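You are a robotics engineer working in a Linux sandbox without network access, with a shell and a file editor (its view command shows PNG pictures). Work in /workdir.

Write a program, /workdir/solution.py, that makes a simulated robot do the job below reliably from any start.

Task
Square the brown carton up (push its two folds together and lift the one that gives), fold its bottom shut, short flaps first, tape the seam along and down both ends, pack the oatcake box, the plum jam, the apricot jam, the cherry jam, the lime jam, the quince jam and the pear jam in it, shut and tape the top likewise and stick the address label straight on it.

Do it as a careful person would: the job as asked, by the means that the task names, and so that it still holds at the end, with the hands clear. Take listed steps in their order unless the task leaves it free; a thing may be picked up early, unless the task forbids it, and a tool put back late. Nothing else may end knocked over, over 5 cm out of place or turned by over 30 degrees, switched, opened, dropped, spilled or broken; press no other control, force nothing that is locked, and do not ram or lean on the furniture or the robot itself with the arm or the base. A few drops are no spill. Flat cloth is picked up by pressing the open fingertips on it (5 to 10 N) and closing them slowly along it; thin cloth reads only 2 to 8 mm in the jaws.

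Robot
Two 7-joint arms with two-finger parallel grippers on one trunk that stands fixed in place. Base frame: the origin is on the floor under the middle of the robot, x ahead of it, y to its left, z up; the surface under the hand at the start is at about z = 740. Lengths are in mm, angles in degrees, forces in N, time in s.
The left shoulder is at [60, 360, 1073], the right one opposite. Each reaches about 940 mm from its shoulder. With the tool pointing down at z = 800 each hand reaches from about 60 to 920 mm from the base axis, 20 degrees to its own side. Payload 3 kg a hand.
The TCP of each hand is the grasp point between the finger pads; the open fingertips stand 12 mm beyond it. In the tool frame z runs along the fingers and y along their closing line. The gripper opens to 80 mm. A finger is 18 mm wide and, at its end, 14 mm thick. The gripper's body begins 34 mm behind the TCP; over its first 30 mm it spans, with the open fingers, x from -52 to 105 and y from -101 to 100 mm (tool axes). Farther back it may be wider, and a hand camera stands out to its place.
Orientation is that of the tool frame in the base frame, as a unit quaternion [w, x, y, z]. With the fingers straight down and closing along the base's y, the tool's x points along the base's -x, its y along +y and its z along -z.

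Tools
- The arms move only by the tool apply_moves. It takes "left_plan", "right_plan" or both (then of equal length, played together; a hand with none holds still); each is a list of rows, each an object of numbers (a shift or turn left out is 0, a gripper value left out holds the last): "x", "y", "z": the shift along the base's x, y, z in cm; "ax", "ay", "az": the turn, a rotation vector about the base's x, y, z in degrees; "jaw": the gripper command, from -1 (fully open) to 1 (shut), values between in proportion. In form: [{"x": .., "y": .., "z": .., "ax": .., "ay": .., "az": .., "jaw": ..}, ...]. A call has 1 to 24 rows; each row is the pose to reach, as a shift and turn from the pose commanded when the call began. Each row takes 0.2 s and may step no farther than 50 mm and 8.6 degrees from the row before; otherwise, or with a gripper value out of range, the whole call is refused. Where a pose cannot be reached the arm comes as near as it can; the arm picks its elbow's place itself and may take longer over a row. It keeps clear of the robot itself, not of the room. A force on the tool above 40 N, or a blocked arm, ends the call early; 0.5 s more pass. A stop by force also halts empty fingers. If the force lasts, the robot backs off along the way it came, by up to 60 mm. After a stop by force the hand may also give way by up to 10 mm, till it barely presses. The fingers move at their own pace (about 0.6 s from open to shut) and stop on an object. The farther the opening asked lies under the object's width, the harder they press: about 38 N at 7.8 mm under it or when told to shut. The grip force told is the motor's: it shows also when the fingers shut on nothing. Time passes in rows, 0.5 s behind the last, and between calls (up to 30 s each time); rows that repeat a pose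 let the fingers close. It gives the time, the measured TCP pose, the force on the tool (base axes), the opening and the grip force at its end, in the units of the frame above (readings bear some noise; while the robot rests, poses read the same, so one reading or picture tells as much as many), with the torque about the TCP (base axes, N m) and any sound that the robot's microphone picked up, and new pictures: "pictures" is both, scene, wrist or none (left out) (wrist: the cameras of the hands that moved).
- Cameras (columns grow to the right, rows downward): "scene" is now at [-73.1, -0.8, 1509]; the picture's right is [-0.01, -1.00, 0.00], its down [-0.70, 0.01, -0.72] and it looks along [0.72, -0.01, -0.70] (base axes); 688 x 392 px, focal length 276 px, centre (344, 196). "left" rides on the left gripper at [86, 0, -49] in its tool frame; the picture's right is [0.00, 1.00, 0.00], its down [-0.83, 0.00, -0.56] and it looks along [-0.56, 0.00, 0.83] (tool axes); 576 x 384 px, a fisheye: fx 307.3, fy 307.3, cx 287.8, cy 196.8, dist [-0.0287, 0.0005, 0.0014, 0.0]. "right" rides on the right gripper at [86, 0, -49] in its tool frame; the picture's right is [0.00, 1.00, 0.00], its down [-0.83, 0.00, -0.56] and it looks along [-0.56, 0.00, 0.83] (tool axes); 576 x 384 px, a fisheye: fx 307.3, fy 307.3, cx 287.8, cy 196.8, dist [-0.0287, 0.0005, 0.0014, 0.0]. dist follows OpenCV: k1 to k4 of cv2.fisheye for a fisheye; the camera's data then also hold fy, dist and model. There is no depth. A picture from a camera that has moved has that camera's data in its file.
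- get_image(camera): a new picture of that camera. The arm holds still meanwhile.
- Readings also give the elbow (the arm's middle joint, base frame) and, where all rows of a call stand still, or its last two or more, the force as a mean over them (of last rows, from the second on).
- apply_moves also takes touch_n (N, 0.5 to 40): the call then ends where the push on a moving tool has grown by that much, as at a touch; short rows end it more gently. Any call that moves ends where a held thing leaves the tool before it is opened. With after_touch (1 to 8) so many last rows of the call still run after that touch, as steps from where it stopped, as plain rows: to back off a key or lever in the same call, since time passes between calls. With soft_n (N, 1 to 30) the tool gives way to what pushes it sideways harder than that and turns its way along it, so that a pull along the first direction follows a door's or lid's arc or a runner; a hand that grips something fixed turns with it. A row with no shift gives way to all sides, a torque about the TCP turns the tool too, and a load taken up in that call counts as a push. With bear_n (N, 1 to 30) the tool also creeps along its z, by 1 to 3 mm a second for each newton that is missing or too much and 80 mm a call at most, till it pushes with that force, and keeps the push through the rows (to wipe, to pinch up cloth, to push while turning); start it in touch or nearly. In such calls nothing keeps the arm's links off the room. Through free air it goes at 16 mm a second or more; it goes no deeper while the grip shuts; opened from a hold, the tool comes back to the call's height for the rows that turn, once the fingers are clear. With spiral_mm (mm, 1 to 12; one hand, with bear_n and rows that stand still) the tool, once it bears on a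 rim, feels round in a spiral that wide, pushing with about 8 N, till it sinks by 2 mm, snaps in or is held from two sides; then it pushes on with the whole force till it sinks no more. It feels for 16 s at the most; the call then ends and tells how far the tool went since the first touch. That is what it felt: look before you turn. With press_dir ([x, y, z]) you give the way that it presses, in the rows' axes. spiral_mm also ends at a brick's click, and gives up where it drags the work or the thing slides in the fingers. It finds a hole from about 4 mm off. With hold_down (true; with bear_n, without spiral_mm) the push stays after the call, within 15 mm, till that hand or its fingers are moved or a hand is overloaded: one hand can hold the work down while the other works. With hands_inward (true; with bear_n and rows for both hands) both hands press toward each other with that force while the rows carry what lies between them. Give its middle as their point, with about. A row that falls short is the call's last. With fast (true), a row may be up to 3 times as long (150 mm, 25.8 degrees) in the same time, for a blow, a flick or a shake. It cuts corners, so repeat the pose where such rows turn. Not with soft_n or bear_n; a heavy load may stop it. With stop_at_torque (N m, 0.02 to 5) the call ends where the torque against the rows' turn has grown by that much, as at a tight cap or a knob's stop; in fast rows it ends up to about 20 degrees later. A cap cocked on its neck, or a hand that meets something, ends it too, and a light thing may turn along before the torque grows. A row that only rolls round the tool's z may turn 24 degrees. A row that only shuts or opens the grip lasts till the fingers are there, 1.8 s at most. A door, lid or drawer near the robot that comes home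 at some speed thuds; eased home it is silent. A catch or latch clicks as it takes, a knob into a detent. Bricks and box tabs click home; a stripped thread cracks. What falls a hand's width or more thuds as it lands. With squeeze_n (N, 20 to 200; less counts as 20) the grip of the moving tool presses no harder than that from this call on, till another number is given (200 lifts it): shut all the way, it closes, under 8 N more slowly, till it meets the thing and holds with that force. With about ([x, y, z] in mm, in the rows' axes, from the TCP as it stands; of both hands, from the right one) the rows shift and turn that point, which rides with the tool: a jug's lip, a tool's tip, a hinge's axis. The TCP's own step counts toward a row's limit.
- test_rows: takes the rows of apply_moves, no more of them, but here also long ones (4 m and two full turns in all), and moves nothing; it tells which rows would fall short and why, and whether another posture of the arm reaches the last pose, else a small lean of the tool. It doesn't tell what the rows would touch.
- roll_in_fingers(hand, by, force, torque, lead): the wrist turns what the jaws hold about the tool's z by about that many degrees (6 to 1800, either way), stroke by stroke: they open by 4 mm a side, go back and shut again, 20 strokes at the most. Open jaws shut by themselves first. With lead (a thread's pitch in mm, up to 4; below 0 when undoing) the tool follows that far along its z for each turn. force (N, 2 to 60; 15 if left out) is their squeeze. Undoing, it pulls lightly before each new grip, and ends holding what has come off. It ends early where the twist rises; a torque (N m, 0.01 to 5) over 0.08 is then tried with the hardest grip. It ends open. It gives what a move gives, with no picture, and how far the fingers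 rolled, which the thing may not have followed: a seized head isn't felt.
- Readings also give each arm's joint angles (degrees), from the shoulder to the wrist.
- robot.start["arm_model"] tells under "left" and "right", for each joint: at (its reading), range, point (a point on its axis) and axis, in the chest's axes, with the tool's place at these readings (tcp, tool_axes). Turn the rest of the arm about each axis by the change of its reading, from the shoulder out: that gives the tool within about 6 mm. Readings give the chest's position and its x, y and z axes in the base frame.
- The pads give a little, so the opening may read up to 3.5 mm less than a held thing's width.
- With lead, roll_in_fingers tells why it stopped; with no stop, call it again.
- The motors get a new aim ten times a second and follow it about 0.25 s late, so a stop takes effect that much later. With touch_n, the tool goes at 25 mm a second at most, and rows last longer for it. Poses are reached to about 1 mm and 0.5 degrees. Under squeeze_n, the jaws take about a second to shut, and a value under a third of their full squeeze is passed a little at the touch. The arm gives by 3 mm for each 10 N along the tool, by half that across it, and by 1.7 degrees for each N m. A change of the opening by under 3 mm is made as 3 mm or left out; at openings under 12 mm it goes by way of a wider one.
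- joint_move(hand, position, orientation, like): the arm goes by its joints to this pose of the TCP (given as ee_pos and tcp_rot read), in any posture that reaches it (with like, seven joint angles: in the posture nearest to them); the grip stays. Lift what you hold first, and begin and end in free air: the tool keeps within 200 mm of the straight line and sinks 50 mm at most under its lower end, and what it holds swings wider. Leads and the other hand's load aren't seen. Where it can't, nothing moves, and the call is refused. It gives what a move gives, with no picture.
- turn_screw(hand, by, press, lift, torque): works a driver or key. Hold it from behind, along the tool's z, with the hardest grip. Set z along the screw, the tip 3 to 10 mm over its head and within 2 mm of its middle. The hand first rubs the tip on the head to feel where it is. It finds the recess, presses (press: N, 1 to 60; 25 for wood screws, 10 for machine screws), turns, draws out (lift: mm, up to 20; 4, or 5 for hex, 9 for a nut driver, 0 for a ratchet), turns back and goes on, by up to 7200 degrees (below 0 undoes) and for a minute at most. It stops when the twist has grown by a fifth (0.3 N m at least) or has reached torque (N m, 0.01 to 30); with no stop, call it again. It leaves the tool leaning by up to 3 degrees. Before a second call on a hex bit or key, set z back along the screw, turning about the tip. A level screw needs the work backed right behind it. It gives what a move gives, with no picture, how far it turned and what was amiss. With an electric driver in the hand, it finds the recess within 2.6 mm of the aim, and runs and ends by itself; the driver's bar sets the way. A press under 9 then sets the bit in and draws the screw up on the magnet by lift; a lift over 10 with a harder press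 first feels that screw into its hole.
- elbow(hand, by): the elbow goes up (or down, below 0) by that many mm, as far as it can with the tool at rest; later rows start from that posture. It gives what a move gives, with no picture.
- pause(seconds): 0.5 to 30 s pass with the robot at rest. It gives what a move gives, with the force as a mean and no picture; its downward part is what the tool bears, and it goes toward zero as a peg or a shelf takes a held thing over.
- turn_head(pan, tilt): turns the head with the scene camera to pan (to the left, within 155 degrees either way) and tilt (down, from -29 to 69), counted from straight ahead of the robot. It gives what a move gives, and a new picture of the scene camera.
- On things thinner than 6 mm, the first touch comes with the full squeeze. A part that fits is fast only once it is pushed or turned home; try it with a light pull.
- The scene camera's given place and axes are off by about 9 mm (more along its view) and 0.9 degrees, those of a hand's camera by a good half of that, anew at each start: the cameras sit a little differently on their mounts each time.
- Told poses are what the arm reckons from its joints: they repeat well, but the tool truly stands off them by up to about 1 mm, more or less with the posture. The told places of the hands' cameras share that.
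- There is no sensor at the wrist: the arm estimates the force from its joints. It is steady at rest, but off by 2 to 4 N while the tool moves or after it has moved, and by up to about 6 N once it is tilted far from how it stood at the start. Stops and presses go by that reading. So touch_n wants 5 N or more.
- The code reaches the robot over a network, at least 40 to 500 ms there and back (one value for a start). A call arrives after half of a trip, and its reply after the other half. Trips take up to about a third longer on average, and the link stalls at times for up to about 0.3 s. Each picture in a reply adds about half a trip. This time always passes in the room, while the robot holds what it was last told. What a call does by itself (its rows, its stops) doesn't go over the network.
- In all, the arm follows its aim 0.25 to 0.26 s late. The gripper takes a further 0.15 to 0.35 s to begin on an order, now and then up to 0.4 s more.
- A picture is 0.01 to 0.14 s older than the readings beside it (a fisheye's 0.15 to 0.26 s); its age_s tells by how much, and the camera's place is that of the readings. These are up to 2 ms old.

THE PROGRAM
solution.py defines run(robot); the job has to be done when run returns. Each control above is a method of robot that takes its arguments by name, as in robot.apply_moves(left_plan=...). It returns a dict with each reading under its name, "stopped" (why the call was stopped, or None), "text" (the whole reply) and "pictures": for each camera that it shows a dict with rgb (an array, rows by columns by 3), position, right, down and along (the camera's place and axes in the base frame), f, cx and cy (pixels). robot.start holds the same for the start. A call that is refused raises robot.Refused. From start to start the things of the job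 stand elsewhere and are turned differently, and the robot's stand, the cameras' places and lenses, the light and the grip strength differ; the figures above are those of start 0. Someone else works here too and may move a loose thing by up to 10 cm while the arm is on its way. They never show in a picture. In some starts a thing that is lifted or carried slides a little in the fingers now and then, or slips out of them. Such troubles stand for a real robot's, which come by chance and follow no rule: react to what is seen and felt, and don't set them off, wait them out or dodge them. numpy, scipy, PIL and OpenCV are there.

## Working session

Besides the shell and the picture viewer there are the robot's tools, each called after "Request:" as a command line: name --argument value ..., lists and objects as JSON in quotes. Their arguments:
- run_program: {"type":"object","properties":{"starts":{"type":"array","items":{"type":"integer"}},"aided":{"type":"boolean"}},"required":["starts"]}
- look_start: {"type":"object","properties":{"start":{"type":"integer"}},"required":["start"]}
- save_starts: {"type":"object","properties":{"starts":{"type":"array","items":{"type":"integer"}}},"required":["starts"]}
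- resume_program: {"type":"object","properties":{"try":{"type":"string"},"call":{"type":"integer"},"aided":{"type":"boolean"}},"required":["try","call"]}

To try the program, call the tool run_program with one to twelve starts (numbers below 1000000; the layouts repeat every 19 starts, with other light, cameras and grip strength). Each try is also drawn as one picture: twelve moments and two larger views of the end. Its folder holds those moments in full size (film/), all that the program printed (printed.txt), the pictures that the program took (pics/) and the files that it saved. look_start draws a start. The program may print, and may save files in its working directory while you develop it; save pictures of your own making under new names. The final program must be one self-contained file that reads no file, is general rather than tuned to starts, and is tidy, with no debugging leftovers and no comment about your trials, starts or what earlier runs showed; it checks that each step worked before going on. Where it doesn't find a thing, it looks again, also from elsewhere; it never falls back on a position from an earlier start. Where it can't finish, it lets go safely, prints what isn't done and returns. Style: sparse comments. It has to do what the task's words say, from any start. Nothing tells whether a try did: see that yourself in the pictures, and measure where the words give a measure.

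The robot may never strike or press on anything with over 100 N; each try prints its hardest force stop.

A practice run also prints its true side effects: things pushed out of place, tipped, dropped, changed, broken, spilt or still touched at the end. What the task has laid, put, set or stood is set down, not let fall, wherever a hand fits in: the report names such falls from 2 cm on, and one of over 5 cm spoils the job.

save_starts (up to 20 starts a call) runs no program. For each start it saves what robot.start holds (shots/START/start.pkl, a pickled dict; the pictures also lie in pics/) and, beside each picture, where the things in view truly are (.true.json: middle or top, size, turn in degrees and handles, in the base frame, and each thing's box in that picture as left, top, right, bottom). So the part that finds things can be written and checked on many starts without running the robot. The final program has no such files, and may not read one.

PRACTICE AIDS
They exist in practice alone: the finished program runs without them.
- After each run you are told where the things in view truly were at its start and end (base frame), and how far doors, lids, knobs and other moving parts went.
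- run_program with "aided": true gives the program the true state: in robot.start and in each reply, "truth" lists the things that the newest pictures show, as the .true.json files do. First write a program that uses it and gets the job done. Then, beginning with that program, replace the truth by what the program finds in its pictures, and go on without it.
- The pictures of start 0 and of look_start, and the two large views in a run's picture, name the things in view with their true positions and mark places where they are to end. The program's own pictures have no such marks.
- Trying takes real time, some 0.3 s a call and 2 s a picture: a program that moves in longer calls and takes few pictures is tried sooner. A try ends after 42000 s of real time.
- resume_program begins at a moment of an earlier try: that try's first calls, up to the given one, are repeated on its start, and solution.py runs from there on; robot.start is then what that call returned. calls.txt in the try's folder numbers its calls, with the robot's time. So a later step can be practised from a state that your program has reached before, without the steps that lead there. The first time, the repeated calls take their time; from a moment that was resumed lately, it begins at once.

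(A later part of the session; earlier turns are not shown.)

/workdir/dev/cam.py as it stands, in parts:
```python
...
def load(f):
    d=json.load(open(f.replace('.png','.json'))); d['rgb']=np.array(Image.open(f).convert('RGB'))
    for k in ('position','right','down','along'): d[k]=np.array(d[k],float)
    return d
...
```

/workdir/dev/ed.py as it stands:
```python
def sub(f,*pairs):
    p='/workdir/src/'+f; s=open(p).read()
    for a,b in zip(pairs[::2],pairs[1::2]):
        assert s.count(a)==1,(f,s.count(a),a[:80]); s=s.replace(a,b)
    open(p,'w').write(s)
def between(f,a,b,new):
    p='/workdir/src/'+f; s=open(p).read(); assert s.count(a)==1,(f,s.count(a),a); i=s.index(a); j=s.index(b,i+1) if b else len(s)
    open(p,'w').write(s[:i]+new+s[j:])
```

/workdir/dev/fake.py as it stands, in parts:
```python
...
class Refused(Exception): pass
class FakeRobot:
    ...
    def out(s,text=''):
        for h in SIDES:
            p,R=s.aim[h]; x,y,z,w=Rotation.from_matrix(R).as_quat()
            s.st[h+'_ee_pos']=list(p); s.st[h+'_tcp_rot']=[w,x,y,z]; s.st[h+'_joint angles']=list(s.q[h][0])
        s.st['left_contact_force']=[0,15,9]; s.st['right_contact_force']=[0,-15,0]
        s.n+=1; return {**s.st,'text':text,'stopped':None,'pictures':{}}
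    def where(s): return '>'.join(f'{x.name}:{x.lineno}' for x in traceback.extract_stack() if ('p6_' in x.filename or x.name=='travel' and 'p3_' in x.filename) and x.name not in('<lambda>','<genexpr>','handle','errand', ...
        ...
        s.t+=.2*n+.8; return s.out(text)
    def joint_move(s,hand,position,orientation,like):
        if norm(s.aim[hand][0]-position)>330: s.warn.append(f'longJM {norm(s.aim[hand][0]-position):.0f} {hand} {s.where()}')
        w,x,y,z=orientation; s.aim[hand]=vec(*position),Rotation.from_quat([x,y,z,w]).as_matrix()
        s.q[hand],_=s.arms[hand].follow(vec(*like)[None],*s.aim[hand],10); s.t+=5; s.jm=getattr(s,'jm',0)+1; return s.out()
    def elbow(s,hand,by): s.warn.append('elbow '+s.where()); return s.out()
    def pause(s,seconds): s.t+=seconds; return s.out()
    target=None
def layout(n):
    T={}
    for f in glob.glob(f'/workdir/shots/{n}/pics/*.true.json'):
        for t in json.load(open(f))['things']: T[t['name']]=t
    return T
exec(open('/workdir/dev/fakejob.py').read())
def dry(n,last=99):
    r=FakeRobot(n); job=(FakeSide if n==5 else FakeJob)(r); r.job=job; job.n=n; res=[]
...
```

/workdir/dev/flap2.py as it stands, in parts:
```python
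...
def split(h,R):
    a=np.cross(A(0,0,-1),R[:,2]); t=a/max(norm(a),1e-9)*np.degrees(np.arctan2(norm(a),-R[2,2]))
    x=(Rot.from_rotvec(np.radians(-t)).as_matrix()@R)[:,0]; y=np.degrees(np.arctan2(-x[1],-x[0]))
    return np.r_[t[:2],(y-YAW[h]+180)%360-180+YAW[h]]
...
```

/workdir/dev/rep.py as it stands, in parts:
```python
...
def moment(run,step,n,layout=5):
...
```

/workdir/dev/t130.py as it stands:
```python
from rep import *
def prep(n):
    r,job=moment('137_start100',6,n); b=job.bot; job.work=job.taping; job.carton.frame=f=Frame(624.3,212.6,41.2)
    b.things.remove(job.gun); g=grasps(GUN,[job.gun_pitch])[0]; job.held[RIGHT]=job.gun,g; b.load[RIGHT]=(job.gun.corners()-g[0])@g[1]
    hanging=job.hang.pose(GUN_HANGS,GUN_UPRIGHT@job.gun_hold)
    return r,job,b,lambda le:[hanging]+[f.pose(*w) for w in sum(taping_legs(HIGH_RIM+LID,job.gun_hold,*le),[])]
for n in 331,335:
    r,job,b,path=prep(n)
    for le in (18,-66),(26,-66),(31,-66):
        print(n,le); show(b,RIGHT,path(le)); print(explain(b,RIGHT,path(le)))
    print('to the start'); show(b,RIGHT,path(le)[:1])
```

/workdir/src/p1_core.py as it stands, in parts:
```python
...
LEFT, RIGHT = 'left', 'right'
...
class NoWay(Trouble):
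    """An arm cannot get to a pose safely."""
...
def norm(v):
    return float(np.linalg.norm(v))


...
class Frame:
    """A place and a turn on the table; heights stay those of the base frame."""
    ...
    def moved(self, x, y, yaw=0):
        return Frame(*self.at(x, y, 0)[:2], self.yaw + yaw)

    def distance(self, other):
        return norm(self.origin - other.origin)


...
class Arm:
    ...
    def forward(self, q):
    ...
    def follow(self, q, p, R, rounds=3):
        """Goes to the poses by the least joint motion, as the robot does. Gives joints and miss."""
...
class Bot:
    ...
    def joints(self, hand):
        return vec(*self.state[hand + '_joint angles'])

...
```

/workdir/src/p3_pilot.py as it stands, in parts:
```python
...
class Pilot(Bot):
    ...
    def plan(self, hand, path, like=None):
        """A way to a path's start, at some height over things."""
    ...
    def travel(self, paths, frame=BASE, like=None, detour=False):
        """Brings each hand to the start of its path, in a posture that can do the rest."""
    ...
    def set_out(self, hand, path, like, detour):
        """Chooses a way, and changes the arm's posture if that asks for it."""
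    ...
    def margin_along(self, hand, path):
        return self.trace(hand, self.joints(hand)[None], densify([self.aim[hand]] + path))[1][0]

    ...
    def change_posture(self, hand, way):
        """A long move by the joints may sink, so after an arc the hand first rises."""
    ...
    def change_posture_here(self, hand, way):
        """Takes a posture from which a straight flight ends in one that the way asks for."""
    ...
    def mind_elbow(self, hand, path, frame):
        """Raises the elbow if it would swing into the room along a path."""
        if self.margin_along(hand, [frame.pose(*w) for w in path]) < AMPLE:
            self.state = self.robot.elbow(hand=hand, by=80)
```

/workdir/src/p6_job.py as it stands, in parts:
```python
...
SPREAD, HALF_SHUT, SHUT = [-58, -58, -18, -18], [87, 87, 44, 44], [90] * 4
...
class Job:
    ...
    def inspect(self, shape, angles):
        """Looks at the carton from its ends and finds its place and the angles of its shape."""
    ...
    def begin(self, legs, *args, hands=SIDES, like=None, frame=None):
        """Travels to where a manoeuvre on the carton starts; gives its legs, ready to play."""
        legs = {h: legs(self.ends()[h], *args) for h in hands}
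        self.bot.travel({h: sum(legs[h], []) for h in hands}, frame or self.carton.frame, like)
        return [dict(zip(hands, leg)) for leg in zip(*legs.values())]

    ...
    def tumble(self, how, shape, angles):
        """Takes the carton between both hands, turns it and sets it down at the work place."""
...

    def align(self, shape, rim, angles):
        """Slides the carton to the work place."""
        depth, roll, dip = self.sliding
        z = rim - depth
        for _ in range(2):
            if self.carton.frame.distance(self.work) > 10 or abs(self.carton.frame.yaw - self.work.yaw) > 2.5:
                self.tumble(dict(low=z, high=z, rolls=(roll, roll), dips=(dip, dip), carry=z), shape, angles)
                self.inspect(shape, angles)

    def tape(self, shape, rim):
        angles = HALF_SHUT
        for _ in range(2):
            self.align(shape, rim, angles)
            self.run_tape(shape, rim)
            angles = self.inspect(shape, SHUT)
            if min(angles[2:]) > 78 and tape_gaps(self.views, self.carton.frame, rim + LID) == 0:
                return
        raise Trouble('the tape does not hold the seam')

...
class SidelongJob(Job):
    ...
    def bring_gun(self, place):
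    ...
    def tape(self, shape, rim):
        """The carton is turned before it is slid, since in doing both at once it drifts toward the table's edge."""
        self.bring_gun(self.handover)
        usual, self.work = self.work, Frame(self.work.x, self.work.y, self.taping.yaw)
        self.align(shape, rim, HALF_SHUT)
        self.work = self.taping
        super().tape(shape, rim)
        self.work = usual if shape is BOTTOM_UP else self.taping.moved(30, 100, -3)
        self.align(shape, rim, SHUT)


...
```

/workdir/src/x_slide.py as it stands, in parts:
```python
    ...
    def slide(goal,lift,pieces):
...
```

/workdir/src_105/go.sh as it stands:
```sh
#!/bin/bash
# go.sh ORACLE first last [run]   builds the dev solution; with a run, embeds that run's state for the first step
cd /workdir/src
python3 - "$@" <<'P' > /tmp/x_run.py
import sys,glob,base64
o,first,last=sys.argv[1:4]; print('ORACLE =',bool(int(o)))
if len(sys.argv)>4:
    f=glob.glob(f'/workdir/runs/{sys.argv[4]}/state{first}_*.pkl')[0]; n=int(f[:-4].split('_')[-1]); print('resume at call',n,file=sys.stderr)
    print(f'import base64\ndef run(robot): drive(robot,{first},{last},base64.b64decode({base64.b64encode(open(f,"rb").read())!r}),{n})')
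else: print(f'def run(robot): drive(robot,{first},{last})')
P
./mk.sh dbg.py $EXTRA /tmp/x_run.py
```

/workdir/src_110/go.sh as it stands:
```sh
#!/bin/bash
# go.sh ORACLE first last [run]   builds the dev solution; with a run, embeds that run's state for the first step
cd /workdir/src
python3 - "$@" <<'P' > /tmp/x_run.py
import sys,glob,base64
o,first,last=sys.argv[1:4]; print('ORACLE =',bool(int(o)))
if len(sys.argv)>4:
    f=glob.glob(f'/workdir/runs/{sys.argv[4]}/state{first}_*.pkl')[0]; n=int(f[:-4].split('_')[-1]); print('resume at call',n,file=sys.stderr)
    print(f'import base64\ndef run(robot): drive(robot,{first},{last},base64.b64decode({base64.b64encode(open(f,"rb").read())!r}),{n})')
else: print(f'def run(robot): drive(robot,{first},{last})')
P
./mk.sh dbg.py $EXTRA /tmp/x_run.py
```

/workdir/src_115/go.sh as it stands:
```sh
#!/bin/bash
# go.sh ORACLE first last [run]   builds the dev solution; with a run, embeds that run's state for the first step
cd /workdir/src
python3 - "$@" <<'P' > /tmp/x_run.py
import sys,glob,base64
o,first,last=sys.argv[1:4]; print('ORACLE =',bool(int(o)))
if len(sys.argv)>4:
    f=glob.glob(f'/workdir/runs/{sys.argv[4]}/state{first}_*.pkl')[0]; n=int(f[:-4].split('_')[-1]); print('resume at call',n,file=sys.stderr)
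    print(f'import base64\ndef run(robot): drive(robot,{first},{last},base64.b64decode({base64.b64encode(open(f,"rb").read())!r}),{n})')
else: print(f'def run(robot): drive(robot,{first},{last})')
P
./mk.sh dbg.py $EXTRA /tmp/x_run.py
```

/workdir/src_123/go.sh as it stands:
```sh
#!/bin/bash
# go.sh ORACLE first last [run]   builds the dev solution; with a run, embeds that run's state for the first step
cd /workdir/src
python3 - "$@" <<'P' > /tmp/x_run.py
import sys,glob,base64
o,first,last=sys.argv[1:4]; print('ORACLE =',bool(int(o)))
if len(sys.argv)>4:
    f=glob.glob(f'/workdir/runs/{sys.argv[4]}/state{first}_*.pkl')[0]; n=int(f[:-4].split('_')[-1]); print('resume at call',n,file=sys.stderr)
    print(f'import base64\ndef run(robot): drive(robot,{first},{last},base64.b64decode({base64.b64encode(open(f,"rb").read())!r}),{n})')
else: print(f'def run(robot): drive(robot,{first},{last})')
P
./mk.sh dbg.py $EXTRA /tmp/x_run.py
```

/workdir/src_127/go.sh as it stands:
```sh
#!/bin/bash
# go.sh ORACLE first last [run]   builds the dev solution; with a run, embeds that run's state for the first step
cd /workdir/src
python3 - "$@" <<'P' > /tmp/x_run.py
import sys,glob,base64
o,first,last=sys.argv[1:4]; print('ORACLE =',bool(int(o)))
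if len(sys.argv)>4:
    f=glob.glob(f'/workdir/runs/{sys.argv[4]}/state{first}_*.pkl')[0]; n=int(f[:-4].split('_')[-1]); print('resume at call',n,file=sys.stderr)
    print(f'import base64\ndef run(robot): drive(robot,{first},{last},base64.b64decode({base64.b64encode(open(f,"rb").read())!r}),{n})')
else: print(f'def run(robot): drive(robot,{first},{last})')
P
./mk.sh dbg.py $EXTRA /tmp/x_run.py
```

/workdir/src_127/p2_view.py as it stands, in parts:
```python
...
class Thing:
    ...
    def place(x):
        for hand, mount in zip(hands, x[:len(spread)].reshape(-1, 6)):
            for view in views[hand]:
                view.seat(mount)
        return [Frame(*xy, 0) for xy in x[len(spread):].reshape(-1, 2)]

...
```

```bash
cd /workdir; for r in 131 132; do python3 dev/lg.py ${r}_start24 'CARTON|STEP|MARGIN|REFUSED' | cut -c1-170; done; grep -n "def set_out" -A12 src/p3_pilot.py
```

```text
91 STEP 2 turning the flat carton wall 0
138 CARTON lying 2 guess (601.2, 242.9, 39.2) [0] got (609.0, 252.7, 39.1) [4] 0.82 true (610.5, 256.0, 39.4) [2] [2.0]
155 CARTON lying 2 guess (601.2, 242.9, 99.1) [0] got (610.5, 230.2, 74.3) [2] 0.8 true (611.5, 231.5, 73.8) [2] [2.0]
171 CARTON lying 2 guess (601.2, 242.9, 134.3) [0] got (613.8, 221.5, 101.2) [2] 0.82 true (616.0, 223.0, -259.4) [2] [2.0]
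187 CARTON lying 2 guess (601.2, 242.9, 161.2) [0] got (622.1, 237.5, 165.5) [4] 0.82 true (624.0, 236.5, -194.0) [2] [2.0]
203 CARTON lying 2 guess (601.2, 242.9, 200.6) [0] got (617.5, 236.5, 191.0) [4] 0.83 true (620.5, 235.5, -168.7) [2] [2.0]
218 CARTON lying 2 guess (601.2, 242.9, 200.6) [0] got (606.6, 240.7, 202.4) [4] 0.82 true (610.0, 240.0, -157.5) [2] [2.0]
218 STEP 3 squaring the carton wall 327
260 CARTON lying 2 guess (629.8, 300.1, 191.2) [85] got (632.2, 293.7, 191.6) [82] 0.68 true (633.5, 294.5, -168.4) [81] [81.4]
260 STEP 4 standing it bottom up wall 461
273 STEP 5 shutting the bottom wall 0
277 CARTON bottom 2 guess (565.9, 279.8, 20.6) [0, 0, 0, 0] got (565.9, 279.8, 20.0) [0, 0, 0, 0] 0.74 true (567.0, 280.0, -159.3) [0, 0, 0, 0] [89.5]
285 CARTON bottom 2 guess (565.9, 279.8, 20.0) [50, 50, 0, 0] got (565.1, 280.8, 20.6) [50, 48, 0, 0] 0.71 true (566.5, 280.0, -159.1) [51, 52, 0, 0] [89.0]
299 CARTON bottom 2 guess (565.1, 280.8, 20.6) [85, 85, 33, 33] got (565.8, 279.0, 19.9) [85, 85, 33, 35] 0.79 true (567.0, 280.5, -159.9) [86, 86, 33, 33] [89.9]
308 CARTON bottom 2 guess (565.8, 279.0, 19.9) [87, 87, 44, 44] got (566.3, 279.6, 20.1) [87, 87, 44, 46] 0.79 true (567.5, 280.5, -160.1) [87, 87, 45, 44] [89.8]
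308 STEP 6 taping the bottom wall 119
328 CARTON bottom 2 guess (626.3, 213.0, 42.6) [87, 87, 44, 44] got (607.7, 194.9, 41.8) [86, 88, 48, 44] 0.74 true (609.5, 195.0, -137.8) [87, 87, 44, 44] [89.9]
357 MARGIN right 7 run_tape>handle>get_ready
412 CARTON bottom 2 guess (607.7, 194.9, 41.8) [90, 90, 90, 90] got (612.0, 188.0, 47.2) [90, 94, 92, 88] 0.72 true (612.5, 187.5, -132.7) [90, 90, 90, 90] [89.9]
414 MARGIN left 2 align>tumble>begin
414 MARGIN right 3 align>tumble>begin
426 CARTON bottom 2 guess (565.9, 279.8, 20.6) [90, 90, 90, 90] got (562.7, 276.9, 20.6) [70, 90, 90, 90] 0.73 true (564.0, 278.0, -159.3) [90, 90, 90, 90] [89.9]
426 STEP 7 turning it over wall 593
438 STEP 8 spreading the top flaps wall 645
443 CARTON top 2 guess (565.9, 279.8, 20.6) [0, 0, 0, 0] got (564.5, 278.0, 20.3) [0, 0, 0, -4] 0.71 true (565.0, 279.0, -159.3) [0, 0, -1, -1] [89.9]
451 CARTON top 2 guess (564.5, 278.0, 20.3) [-58, -58, 0, -4] got (562.7, 276.5, 20.1) [-60, -60, -2, -2] 0.7 true (565.0, 278.0, -159.8) [-59, -59, -1, -1] [89.9]
459 CARTON top 2 guess (562.7, 276.5, 20.1) [-58, -58, -18, -18] got (560.3, 275.6, 14.7) [-60, -60, -18, -18] 0.66 true (561.5, 275.5, -165.0) [-59, -59, -17, -19] [89.9
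459 STEP 9 packing wall 701
542 MARGIN left 6 <lambda>>stow>put
579 MARGIN left 9 <lambda>>stow>put
586 STEP 10 shutting the top wall 1079
590 CARTON top 2 guess (560.3, 275.6, 14.7) [-58, -58, -18, -18] got (561.2, 275.0, 14.7) [-60, -60, -18, -16] 0.62 true (562.0, 276.0, -165.3) [-59, -59, -16, -19] [89.9
599 CARTON top 2 guess (561.2, 275.0, 14.7) [50, 50, -18, -16] got (561.1, 275.4, 14.7) [44, 42, -20, -16] 0.68 true (562.0, 276.0, -165.3) [44, 48, -16, -19] [89.9]
613 CARTON top 2 guess (561.1, 275.4, 14.7) [85, 85, 33, 33] got (560.3, 275.2, 14.6) [84, 85, 33, 33] 0.77 true (561.5, 275.0, -165.5) [86, 86, 33, 32] [89.9]
622 CARTON top 2 guess (560.3, 275.2, 14.6) [87, 87, 44, 44] got (560.3, 273.6, 14.0) [84, 84, 44, 44] 0.79 true (561.5, 275.0, -165.5) [87, 87, 44, 44] [89.9]
622 STEP 11 taping the top wall 1215
643 CARTON top 2 guess (626.3, 213.0, 42.6) [87, 87, 44, 44] got (601.4, 189.1, 41.4) [86, 84, 44, 46] 0.77 true (603.0, 190.0, -138.3) [87, 87, 44, 44] [89.9]
675 MARGIN right 3 run_tape>handle>get_ready
692 MARGIN left -4 tape>run_tape>begin
739 CARTON top 2 guess (601.4, 189.1, 41.4) [90, 90, 90, 90] got (602.1, 187.6, 41.7) [92, 112, 86, 86] 0.82 true (603.5, 189.0, -138.2) [90, 90, 90, 90] [89.9]
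753 CARTON top 2 guess (565.9, 279.8, 20.6) [90, 90, 90, 90] got (570.9, 277.8, 20.0) [90, 92, 88, 88] 0.85 true (572.0, 279.0, -159.3) [90, 90, 90, 90] [89.9]
753 STEP 12 sticking the label on wall 1768
769 MARGIN left 6 stick_label>lay_label>begin
783 CARTON top 2 guess (570.9, 277.8, 20.0) [90, 90, 90, 90] got (570.7, 278.5, 20.2) [88, 108, 84, 84] 0.74 true (571.5, 279.5, -159.6) [90, 90, 90, 90] [89.9]
798 CARTON top 2 guess (570.7, 278.5, 20.2) [90, 90, 90, 90] got (570.2, 279.6, 20.2) [86, 108, 84, 88] 0.73 true (571.5, 279.5, -159.6) [90, 90, 90, 90] [89.9]
798 STEP 13 putting the tape gun back wall 1911
820 STEP 14 drawing the hands back wall 1940
152:    def set_out(self, hand, path, like, detour):
153-        """Chooses a way, and changes the arm's posture if that asks for it."""
154-        way = self.plan(hand, path, like)
155-        if way.margin < 0 or not self.change_posture(hand, way):
156-            if not detour:
157-                self.draw_back(hand)
158-                way = self.plan(hand, path, like)
159-            require(way.margin > min(0, self.margin_along(hand, [])) - 5
160-                    and (self.change_posture(hand, way) or self.change_posture_here(hand, way)), 'no safe way for the arm', NoWay)
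161-        return way
162-
163-    def margin_along(self, hand, path):
164-        return self.trace(hand, self.joints(hand)[None], densify([self.aim[hand]] + path))[1][0]
```

```bash
cd /workdir/dev; cat > e.py <<'E'
from ed import *
J='p6_job.py'; P='p3_pilot.py'
between(P,"    def set_out(","    def margin_along(",'''    def set_out(self, hand, path, like, detour):
        """Chooses a way, and changes the arm's posture if that asks for it. Failing that, it starts from elsewhere."""
        way = self.plan(hand, path, like)
        if way.margin >= 0 and self.change_posture(hand, way):
            return way
        for remedy in ((self.rest, partial(self.raise_elbow, hand)) if detour else
                       (partial(self.draw_back, hand), partial(self.travel, {hand: [way.entry]}, detour=True))):
            with suppress(NoWay):
                remedy()
            way = self.plan(hand, path, like)
            if (way.margin > min(0, self.margin_along(hand, [])) - 5
                    and (self.change_posture(hand, way) or self.change_posture_here(hand, way))):
                return way
        raise NoWay('no safe way for the arm')

''')
sub(P,"""            self.state = self.robot.elbow(hand=hand, by=80)
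""","""            self.raise_elbow(hand)

    def raise_elbow(self, hand):
        self.state = self.robot.elbow(hand=hand, by=80)
""")
between(J,"    def align(","    def tape(self, shape, rim):\n        angles",'''    def slide(self, shape, rim, angles):
        """Slides the carton to the work place."""
        depth, roll, dip = self.sliding
        z = rim - depth
        self.tumble(dict(low=z, high=z, rolls=(roll, roll), dips=(dip, dip), carry=z), shape, angles)
        self.inspect(shape, angles)

    def align(self, shape, rim, angles):
        for _ in range(2):
            if self.carton.frame.distance(self.work) > 10 or abs(self.carton.frame.yaw - self.work.yaw) > 2.5:
                self.slide(shape, rim, angles)

''')
sub(J,'''        """The carton is turned before it is slid, since in doing both at once it drifts toward the table's edge."""
        self.bring_gun(self.handover)
        usual, self.work = self.work, Frame(self.work.x, self.work.y, self.taping.yaw)
        self.align(shape, rim, HALF_SHUT)
''','''        """The carton is turned on the first part of its way and then taken anew, since it drifts as it turns."""
        self.bring_gun(self.handover)
        usual, self.work = self.work, self.taping.moved(0, 58)
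        self.slide(shape, rim, HALF_SHUT)
''')
E
python3 e.py
python3 - <<'E'
s=open('/workdir/dev/fake.py').read()
s=s.replace("""    def elbow(s,hand,by): s.warn.append('elbow '+s.where()); return s.out()
""","""    def elbow(s,hand,by):
        s.warn.append('elbow '+s.where()); arm=s.arms[hand]; q=s.q[hand]; z=lambda q:arm.forward(q)[2][0,3,2]; z0=z(q)
        for _ in range(200):
            tcp,_,P,X=arm.forward(q); Jt=np.concatenate([np.cross(X,tcp[:,None]-P),X*300],2)[0]; n=np.linalg.svd(Jt.T)[2][-1]
            c=[arm.follow(q+k*n,*s.aim[hand]) for k in (2,-2)]; c=[a for a,m in c if m[0]<.5 and np.minimum(a-arm.low,arm.high-a).min()>2]
            c=max(c,key=z,default=q)
            if z(c)<z(q)+.05 or z(q)>z0+by: break
            q=c
        s.q[hand]=q; return s.out()
""")
s=s.replace("""    def joint_move(s,hand,position,orientation,like):
""","""    refuse=lambda *a:False
    def joint_move(s,hand,position,orientation,like):
        if s.refuse(hand,position,like): raise Refused('no')
""")
open('/workdir/dev/fake.py','w').write(s)
E
cat > t131.py <<'E'
from rep import *
r,job=moment('137_start81',12,891); b=job.bot; b.load[LEFT]=np.array([(0,0,110)])
job.begin(labelling_legs,job.flap,job.label_hold,hands=[LEFT]); print(r.n,r.warn,b.joints(LEFT))
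exec(open('t130.py').read().split('for n in')[0])
for le in (18,-66),(26,-66):
    r,job,b,path=prep(332); r.refuse=lambda h,p,like:norm(r.aim[h][0]-p)>100 and norm(r.aim[h][0]-b.home[h])>-1 and norm(p-b.home[h])>5
    b.travel({RIGHT:path(le)}); print(r.n,r.warn,b.joints(RIGHT),b.margin_along(RIGHT,path(le)))
r,job,b,path=prep(335); b.travel({RIGHT:path(le)}); print(r.n,r.warn,b.joints(RIGHT),b.margin_along(RIGHT,path(le)))
E
V=1 OMP_NUM_THREADS=1 python3 t131.py
```

```text
l JM   -53->-10 [  65.   44. -100.  155.  121.   34.   -2.] [ 72. -22. -65. 149.  57.  15. -11.]
l JM  travel:143 -90->-5 [  65.   44. -100.  155.  121.   34.   -2.] [ 56. -12. -47. 126. -10.  62.  14.]
7 ['elbow travel:143>travel:143', 'longJM 442 left travel:143>travel:143'] [-38.5 -11.1  42.1 146.2  82.8  38.5 -24.5]
r JM   -176->11 [ 13.  54.  36.  34. -28.  77.  -0.] [ -27.   49.   83.   92. -100.   22. -125.]
r JM  travel:143 5->23 [ 13.  54.  35.  34. -28.  77.  -0.] [  9. -17.  11. 135.   4.  61.  18.]
r arc travel:143 0->49 [  9. -17.  11. 135.   4.  61.  18.] 29
13 ['longJM 382 right travel:143>travel:143'] [ -25.6   45.8   75.9   93.1 -105.1   16.4 -116.1] 9.618649545069843
r JM   -178->-1 [ 13.  54.  36.  34. -28.  77.  -0.] [ -25.   42.   76.   92.  -94.   16. -124.]
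r JM  travel:143 5->23 [ 13.  54.  36.  34. -28.  77.  -0.] [  9. -17.  11. 135.   4.  61.  18.]
r arc travel:143 0->49 [  9. -17.  11. 135.   4.  61.  18.] 29
12 ['longJM 382 right travel:143>travel:143'] [ -24.1   42.3   72.    92.6 -103.1   13.4 -114.5] -1.1546718441593384
r JM   -185->-5 [  9. -17.  12. 135.   3.  62.  19.] [ -24.   42.   71.   93. -103.   13. -114.]
r arc travel:143 0->42 [  9. -17.  12. 135.   4.  61.  18.] 29
8 [] [ -24.1   42.3   72.    92.6 -103.1   13.4 -114.5] -1.1546718441593384
```

```bash
cd /workdir/src; ./go.sh 0 0 99; cd ../dev; A=1 N=40 OMP_NUM_THREADS=1 timeout 550 python3 fake.py
```

```text
0: t=1129 calls=408 jm=10 moved=6 
1: t=1091 calls=396 jm=6 moved=6 near oatcake box 2 left square:543>open_out:553>make_room:436>stand_aside:428>pick:257>take:265
2: t=1151 calls=419 jm=10 moved=7 
3: t=1089 calls=396 jm=6 moved=6 
4: t=1114 calls=406 jm=10 moved=6 longJM 374 left pack:725>stow:730>fetch:453>pick:245>travel:143
    arms -8 seg33 tape:639>run_tape:692
    arms -6 seg33 tape:639>run_tape:693
    arms -1 seg33 tape:639>run_tape:695
    longJM 351 right stick_label:794>travel:143
5: t=1874 calls=708 jm=23 moved=8 longJM 403 left pack:725>stow:739>put:282>travel:143
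    longJM 434 left stick_label:788>lay_label:772>travel:143
    longJM 609 left stand_at:109>travel:143
6: t=1081 calls=396 jm=6 moved=6 longJM 351 right stick_label:794>travel:143
7: t=1149 calls=420 jm=6 moved=8 
8: t=1190 calls=432 jm=15 moved=7 CHOOSE oatcake box room-11 stretch664 left plan 28 from [ 656.9  222.4 1033.8] q [ -5.4  13.6  16.  107.5  11.9  59.9 -96.1] entry [715. 450. 842.] room 26 n=61 best 95 [ -36.4   42.1   32.2  100.   -29.5   46.6 -176.2] ((95, 'wall'), 2, 0) of 4 miss 0
    CHOOSE oatcake box room-11 stretch664 left plan 28 from [ 656.9  222.4 1033.8] q [ -5.4  13.6  16.  107.5  11.9  59.9 -96.1] entry [715. 450. 842.] room 26 n=113 best 142 [ -3.4  36.6  -4.9 101.3   4.3  42.3 -16.5] ((142, 'apricot jam4'), 2, 0) of 4 miss 0
9: t=1111 calls=404 jm=8 moved=6 
10: t=1052 calls=383 jm=4 moved=6 longJM 521 right tape:639>run_tape:673>get_ready:664>travel:143
    longJM 351 right stick_label:794>travel:143
11: t=1209 calls=446 jm=10 moved=9 longJM 491 right tape:639>run_tape:673>get_ready:664>travel:143
    longJM 450 right tape:639>run_tape:700>return_gun:487>put_on_table:310>put:282>travel:143
12: t=1137 calls=412 jm=11 moved=6 
13: t=1195 calls=438 jm=17 moved=7 longJM 385 right tape:639>run_tape:700>return_gun:487>put_on_table:310>put:282>travel:143
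14: t=1108 calls=404 jm=9 moved=6 arms -2 seg33 tape:639>run_tape:691
    arms -10 seg33 tape:639>run_tape:692
    arms -9 seg33 tape:639>run_tape:693
    arms -9 seg33 tape:639>run_tape:695
15: t=1161 calls=433 jm=11 moved=9 arms -22 seg33 tape:639>run_tape:691
    arms -34 seg33 tape:639>run_tape:692
    arms -32 seg33 tape:639>run_tape:693
    arms -26 seg33 tape:639>run_tape:695
    longJM 375 left pack:725>stow:730>fetch:453>pick:245>travel:143
    longJM 393 right pack:725>stow:739>put:282>travel:143
    longJM 510 right tape:639>run_tape:673>get_ready:664>travel:143
    longJM 369 right tape:639>run_tape:700>return_gun:487>put_on_table:310>put:282>travel:143
16: t=1097 calls=396 jm=5 moved=6 
17: t=1084 calls=395 jm=6 moved=6 longJM 407 right tape:639>run_tape:700>return_gun:487>put_on_table:310>put:282>travel:143
18: t=1136 calls=416 jm=9 moved=7 
```

Request:
run_program --starts '[100,119,138,62]' --aided true

```text
start 100: the program ran to its end; ended at 1569 s after 726 calls; force stops 0; side effects: parcel gun is still touched; picture: runs/138_start100/film.png
truly, at the start (base frame, mm): oatcake box middle [323.0, 628.0, 770.0], turned 107.0 degrees; brown carton inside top [558.0, 540.0, 828.0], turned -50.0 degrees; plum jam middle [411.0, 362.0, 772.0], turned -14.0 degrees; apricot jam middle [291.0, 507.0, 772.0], turned 135.0 degrees; cherry jam middle [255.0, 766.0, 772.0], turned 53.0 degrees; lime jam middle [709.0, 136.0, 772.0], turned 39.0 degrees; quince jam middle [807.0, 29.0, 772.0], turned 22.0 degrees; pear jam middle [735.0, 278.0, 772.0], turned -35.0 degrees; address label middle [444.0, 736.0, 815.0], turned -50.0 degrees; brown carton left bottom flap middle [500.0, 538.0, 749.0], turned to 0.0 degrees (shut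 90.0, open 0.0); brown carton front bottom flap middle [520.0, 508.0, 742.0], turned to 0.0 degrees (shut 90.0, open 0.0); label feeder middle [464.0, 753.0, 777.0], turned -50.0 degrees; brown carton left wall middle [570.0, 595.0, 749.0], turned to 2.0 degrees (shut 90.0, open 0.0); brown carton left top flap middle [639.0, 653.0, 749.0], turned to 0.0 degrees (shut 90.0, open 0.0); brown carton right bottom flap middle [654.0, 353.0, 745.0], turned to -0.0 degrees (shut 90.0, open 0.0); brown carton front top flap middle [664.0, 628.0, 742.0], turned to 0.0 degrees (shut 90.0, open 0.0)
truly, at the end (base frame, mm): brown carton middle [564.0, 163.0, 792.0], turned 131.0 degrees; oatcake box middle [649.0, 239.0, 773.0], turned -140.0 degrees; plum jam middle [621.0, 310.0, 779.0], turned 53.0 degrees; cherry jam middle [582.0, 274.0, 779.0], turned -118.0 degrees; lime jam middle [721.0, 200.0, 779.0], turned 56.0 degrees; quince jam middle [634.0, 126.0, 779.0], turned -110.0 degrees; pear jam middle [671.0, 169.0, 779.0], turned 176.0 degrees; address label middle [444.0, 736.0, 815.0], turned -50.0 degrees; blue tape gun middle [795.0, 27.0, 1032.0], turned 134.0 degrees; brown carton right top flap middle [579.0, 280.0, 842.0], turned to 86.7 degrees (shut 90.0, open 0.0); brown carton front top flap middle [586.0, 182.0, 875.0], turned to 42.4 degrees (shut 90.0, open 0.0); brown carton back top flap middle [674.0, 258.0, 875.0], turned to 42.5 degrees (shut 90.0, open 0.0); brown carton right wall middle [551.0, 313.0, 792.0], turned to 89.9 degrees (shut 90.0, open 0.0); brown carton left top flap middle [681.0, 160.0, 842.0], turned to 86.7 degrees (shut 90.0, open 0.0); brown carton back wall middle [696.0, 277.0, 792.0], turned to 90.1 degrees (shut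 90.0, open 0.0); brown carton right bottom flap middle [579.0, 280.0, 745.0], turned to 89.7 degrees (shut 90.0, open 0.0)
truly, parts that move: brown carton left bottom flap turns from 90 (shut) to 0 (open) degrees: 0 at the start, 0 to 100.5 on the way, 89.7 at the end; brown carton front bottom flap turns from 90 (shut) to 0 (open) degrees: 0 at the start, 0 to 90.1 on the way, 90 at the end; brown carton left wall turns from 90 (shut) to 0 (open) degrees: 2 at the start, 2 to 135 on the way, 89.9 at the end; brown carton left top flap turns from 90 (shut) to 0 (open) degrees: 0 at the start, -111.4 to 100.7 on the way, 86.7 at the end; brown carton right bottom flap turns from 90 (shut) to 0 (open) degrees: -0 at the start, -0.1 to 101.6 on the way, 89.7 at the end; brown carton front top flap turns from 90 (shut) to 0 (open) degrees: 0 at the start, -40.7 to 87.2 on the way, 42.4 at the end; brown carton back bottom flap turns from 90 (shut) to 0 (open) degrees: 0 at the start, 0 to 90 on the way, 90 at the end; brown carton right wall turns from 90 (shut) to 0 (open) degrees: 2 at the start, 2 to 135 on the way, 89.9 at the end
FAIL 11 taping the top 718 <lambda>:2026>tape:2126>tape:1849>run_tape:1885>begin:1728>travel:2240>travel:802>require:36 NoWay('the arm takes no safe posture')

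start 119: the program ran to its end; ended at 1818 s after 851 calls; force stops 1, the hardest at 61 N; side effects: none; picture: runs/138_start119/film.png
truly, at the start (base frame, mm): oatcake box middle [323.0, 628.0, 770.0], turned 107.0 degrees; brown carton inside top [558.0, 540.0, 828.0], turned -50.0 degrees; plum jam middle [411.0, 362.0, 772.0], turned -14.0 degrees; apricot jam middle [291.0, 507.0, 772.0], turned 135.0 degrees; cherry jam middle [255.0, 766.0, 772.0], turned 53.0 degrees; lime jam middle [709.0, 136.0, 772.0], turned 39.0 degrees; quince jam middle [807.0, 29.0, 772.0], turned 22.0 degrees; pear jam middle [735.0, 278.0, 772.0], turned -35.0 degrees; address label middle [444.0, 736.0, 815.0], turned -50.0 degrees; brown carton left bottom flap middle [500.0, 538.0, 749.0], turned to 0.0 degrees (shut 90.0, open 0.0); brown carton front bottom flap middle [520.0, 508.0, 742.0], turned to 0.0 degrees (shut 90.0, open 0.0); brown carton back bottom flap middle [629.0, 378.0, 752.0], turned to 0.0 degrees (shut 90.0, open 0.0); brown carton left wall middle [570.0, 595.0, 749.0], turned to 2.0 degrees (shut 90.0, open 0.0); brown carton right bottom flap middle [654.0, 353.0, 745.0], turned to -0.0 degrees (shut 90.0, open 0.0)
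truly, at the end (base frame, mm): brown carton middle [511.0, 256.0, 792.0], turned 128.0 degrees; address label middle [549.0, 277.0, 845.0], turned -141.0 degrees; brown carton left top flap middle [628.0, 248.0, 839.0], turned to 89.9 degrees (shut 90.0, open 0.0); brown carton left wall middle [655.0, 214.0, 792.0], turned to 89.9 degrees (shut 90.0, open 0.0); brown carton front top flap middle [545.0, 283.0, 843.0], turned to 90.2 degrees (shut 90.0, open 0.0); brown carton back top flap middle [613.0, 337.0, 843.0], turned to 90.1 degrees (shut 90.0, open 0.0); label feeder middle [464.0, 752.0, 777.0], turned -50.0 degrees; brown carton right wall middle [504.0, 406.0, 792.0], turned to 89.9 degrees (shut 90.0, open 0.0); brown carton right top flap middle [530.0, 372.0, 839.0], turned to 89.9 degrees (shut 90.0, open 0.0); brown carton back wall middle [647.0, 364.0, 792.0], turned to 90.1 degrees (shut 90.0, open 0.0)
truly, parts that move: brown carton left bottom flap turns from 90 (shut) to 0 (open) degrees: 0 at the start, 0 to 100.7 on the way, 89.7 at the end; brown carton front bottom flap turns from 90 (shut) to 0 (open) degrees: 0 at the start, 0 to 90.1 on the way, 90 at the end; brown carton back bottom flap turns from 90 (shut) to 0 (open) degrees: 0 at the start, 0 to 90 on the way, 90 at the end; brown carton left wall turns from 90 (shut) to 0 (open) degrees: 2 at the start, 2 to 134.7 on the way, 89.9 at the end; brown carton right bottom flap turns from 90 (shut) to 0 (open) degrees: -0 at the start, -0 to 102 on the way, 89.7 at the end; brown carton left top flap turns from 90 (shut) to 0 (open) degrees: 0 at the start, -112.2 to 100.8 on the way, 89.9 at the end; brown carton front top flap turns from 90 (shut) to 0 (open) degrees: 0 at the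 start, -40 to 90.3 on the way, 90.2 at the end; brown carton right wall turns from 90 (shut) to 0 (open) degrees: 2 at the start, 2 to 134.7 on the way, 89.9 at the end
done 851 2335

start 138: the program ran to its end; ended at 1677 s after 741 calls; force stops 0; side effects: parcel gun is still touched; picture: runs/138_start138/film.png
truly, at the start (base frame, mm): brown carton middle [592.0, 568.0, 742.0], turned -50.0 degrees; oatcake box middle [323.0, 628.0, 770.0], turned 107.0 degrees; brown carton inside top [558.0, 540.0, 828.0], turned -50.0 degrees; plum jam middle [411.0, 362.0, 772.0], turned -14.0 degrees; apricot jam middle [291.0, 507.0, 772.0], turned 135.0 degrees; cherry jam middle [255.0, 766.0, 772.0], turned 53.0 degrees; lime jam middle [709.0, 136.0, 772.0], turned 39.0 degrees; quince jam middle [807.0, 29.0, 772.0], turned 22.0 degrees; pear jam middle [735.0, 278.0, 772.0], turned -35.0 degrees; address label middle [444.0, 736.0, 815.0], turned -50.0 degrees; brown carton left bottom flap middle [500.0, 538.0, 749.0], turned to 0.0 degrees (shut 90.0, open 0.0); brown carton front bottom flap middle [520.0, 508.0, 742.0], turned to 0.0 degrees (shut 90.0, open 0.0); label feeder middle [464.0, 753.0, 777.0], turned -50.0 degrees; brown carton left wall middle [570.0, 595.0, 749.0], turned to 2.0 degrees (shut 90.0, open 0.0); brown carton left top flap middle [639.0, 653.0, 749.0], turned to 0.0 degrees (shut 90.0, open 0.0); brown carton front top flap middle [664.0, 628.0, 742.0], turned to 0.0 degrees (shut 90.0, open 0.0)
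truly, at the end (base frame, mm): brown carton middle [546.0, 150.0, 792.0], turned 132.0 degrees; oatcake box middle [630.0, 224.0, 773.0], turned -138.0 degrees; lime jam middle [701.0, 186.0, 779.0], turned 82.0 degrees; quince jam middle [618.0, 113.0, 779.0], turned 164.0 degrees; pear jam middle [656.0, 154.0, 779.0], turned -124.0 degrees; address label middle [444.0, 736.0, 815.0], turned -50.0 degrees; blue tape gun middle [784.0, 20.0, 1036.0], turned 137.0 degrees; brown carton right top flap middle [558.0, 267.0, 842.0], turned to 86.7 degrees (shut 90.0, open 0.0); brown carton front top flap middle [568.0, 170.0, 875.0], turned to 43.0 degrees (shut 90.0, open 0.0); brown carton back top flap middle [653.0, 247.0, 875.0], turned to 42.8 degrees (shut 90.0, open 0.0); brown carton right wall middle [529.0, 299.0, 792.0], turned to 89.9 degrees (shut 90.0, open 0.0); brown carton left top flap middle [664.0, 150.0, 842.0], turned to 86.7 degrees (shut 90.0, open 0.0); brown carton back wall middle [675.0, 267.0, 792.0], turned to 90.1 degrees (shut 90.0, open 0.0); brown carton left wall middle [693.0, 118.0, 792.0], turned to 89.9 degrees (shut 90.0, open 0.0); brown carton left bottom flap middle [664.0, 150.0, 745.0], turned to 89.7 degrees (shut 90.0, open 0.0)
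truly, parts that move: brown carton left bottom flap turns from 90 (shut) to 0 (open) degrees: 0 at the start, 0 to 100.8 on the way, 89.7 at the end; brown carton front bottom flap turns from 90 (shut) to 0 (open) degrees: 0 at the start, 0 to 90 on the way, 90 at the end; brown carton left wall turns from 90 (shut) to 0 (open) degrees: 2 at the start, 2 to 134.9 on the way, 89.9 at the end; brown carton left top flap turns from 90 (shut) to 0 (open) degrees: 0 at the start, -111.8 to 100.8 on the way, 86.7 at the end; brown carton front top flap turns from 90 (shut) to 0 (open) degrees: 0 at the start, -41.6 to 88.7 on the way, 43 at the end; brown carton right bottom flap turns from 90 (shut) to 0 (open) degrees: -0 at the start, -0.2 to 101.4 on the way, 89.7 at the end; brown carton back bottom flap turns from 90 (shut) to 0 (open) degrees: 0 at the start, 0 to 90 on the way, 90 at the end; brown carton back wall turns from 90 (shut) to 0 (open) degrees: 178 at the start, 45.1 to 178 on the way, 90.1 at the end
FAIL 11 taping the top 733 <lambda>:2026>tape:2126>tape:1849>run_tape:1885>begin:1728>travel:2240>travel:802>require:36 NoWay('the arm takes no safe posture')

start 62: the program ran to its end; ended at 1648 s after 735 calls; force stops 0; side effects: parcel gun is still touched; picture: runs/138_start62/film.png
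truly, at the start (base frame, mm): oatcake box middle [323.0, 628.0, 770.0], turned 107.0 degrees; brown carton inside top [558.0, 540.0, 828.0], turned -50.0 degrees; plum jam middle [411.0, 362.0, 772.0], turned -14.0 degrees; apricot jam middle [291.0, 507.0, 772.0], turned 135.0 degrees; cherry jam middle [255.0, 766.0, 772.0], turned 53.0 degrees; lime jam middle [709.0, 136.0, 772.0], turned 39.0 degrees; quince jam middle [807.0, 29.0, 772.0], turned 22.0 degrees; pear jam middle [735.0, 278.0, 772.0], turned -35.0 degrees; address label middle [444.0, 736.0, 815.0], turned -50.0 degrees; brown carton left bottom flap middle [500.0, 538.0, 749.0], turned to 0.0 degrees (shut 90.0, open 0.0); brown carton front bottom flap middle [520.0, 508.0, 742.0], turned to 0.0 degrees (shut 90.0, open 0.0); brown carton left wall middle [570.0, 595.0, 749.0], turned to 2.0 degrees (shut 90.0, open 0.0); brown carton back bottom flap middle [629.0, 378.0, 752.0], turned to 0.0 degrees (shut 90.0, open 0.0); brown carton right bottom flap middle [654.0, 353.0, 745.0], turned to -0.0 degrees (shut 90.0, open 0.0); label feeder middle [464.0, 753.0, 777.0], turned -50.0 degrees
truly, at the end (base frame, mm): brown carton middle [564.0, 164.0, 792.0], turned 131.0 degrees; oatcake box middle [645.0, 241.0, 773.0], turned -141.0 degrees; plum jam middle [616.0, 311.0, 779.0], turned -141.0 degrees; cherry jam middle [582.0, 269.0, 779.0], turned -103.0 degrees; lime jam middle [714.0, 198.0, 779.0], turned -30.0 degrees; quince jam middle [634.0, 129.0, 779.0], turned -64.0 degrees; pear jam middle [671.0, 171.0, 779.0], turned 146.0 degrees; address label middle [444.0, 736.0, 815.0], turned -50.0 degrees; blue tape gun middle [793.0, 28.0, 1033.0], turned 137.0 degrees; brown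 carton right top flap middle [577.0, 281.0, 841.0], turned to 87.0 degrees (shut 90.0, open 0.0); brown carton front top flap middle [586.0, 183.0, 875.0], turned to 43.2 degrees (shut 90.0, open 0.0); brown carton back top flap middle [672.0, 259.0, 874.0], turned to 43.4 degrees (shut 90.0, open 0.0); brown carton right wall middle [549.0, 313.0, 792.0], turned to 89.7 degrees (shut 90.0, open 0.0); brown carton left top flap middle [681.0, 162.0, 841.0], turned to 87.0 degrees (shut 90.0, open 0.0); brown carton back wall middle [694.0, 279.0, 792.0], turned to 90.3 degrees (shut 90.0, open 0.0); brown carton right bottom flap middle [577.0, 281.0, 745.0], turned to 89.7 degrees (shut 90.0, open 0.0)
truly, parts that move: brown carton left bottom flap turns from 90 (shut) to 0 (open) degrees: 0 at the start, 0 to 100.7 on the way, 89.7 at the end; brown carton front bottom flap turns from 90 (shut) to 0 (open) degrees: 0 at the start, 0 to 90 on the way, 90 at the end; brown carton left wall turns from 90 (shut) to 0 (open) degrees: 2 at the start, 2 to 135 on the way, 89.7 at the end; brown carton back bottom flap turns from 90 (shut) to 0 (open) degrees: 0 at the start, 0 to 90 on the way, 90 at the end; brown carton right bottom flap turns from 90 (shut) to 0 (open) degrees: -0 at the start, -0.1 to 102 on the way, 89.7 at the end; brown carton left top flap turns from 90 (shut) to 0 (open) degrees: 0 at the start, -112 to 100.8 on the way, 87 at the end; brown carton front top flap turns from 90 (shut) to 0 (open) degrees: 0 at the start, -39.4 to 87.9 on the way, 43.2 at the end; brown carton right wall turns from 90 (shut) to 0 (open) degrees: 2 at the start, 2 to 135 on the way, 89.7 at the end
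FAIL 11 taping the top 733 <lambda>:2026>tape:2126>tape:1849>run_tape:1885>begin:1728>travel:2240>travel:802>require:36 NoWay('the arm takes no safe posture')
```

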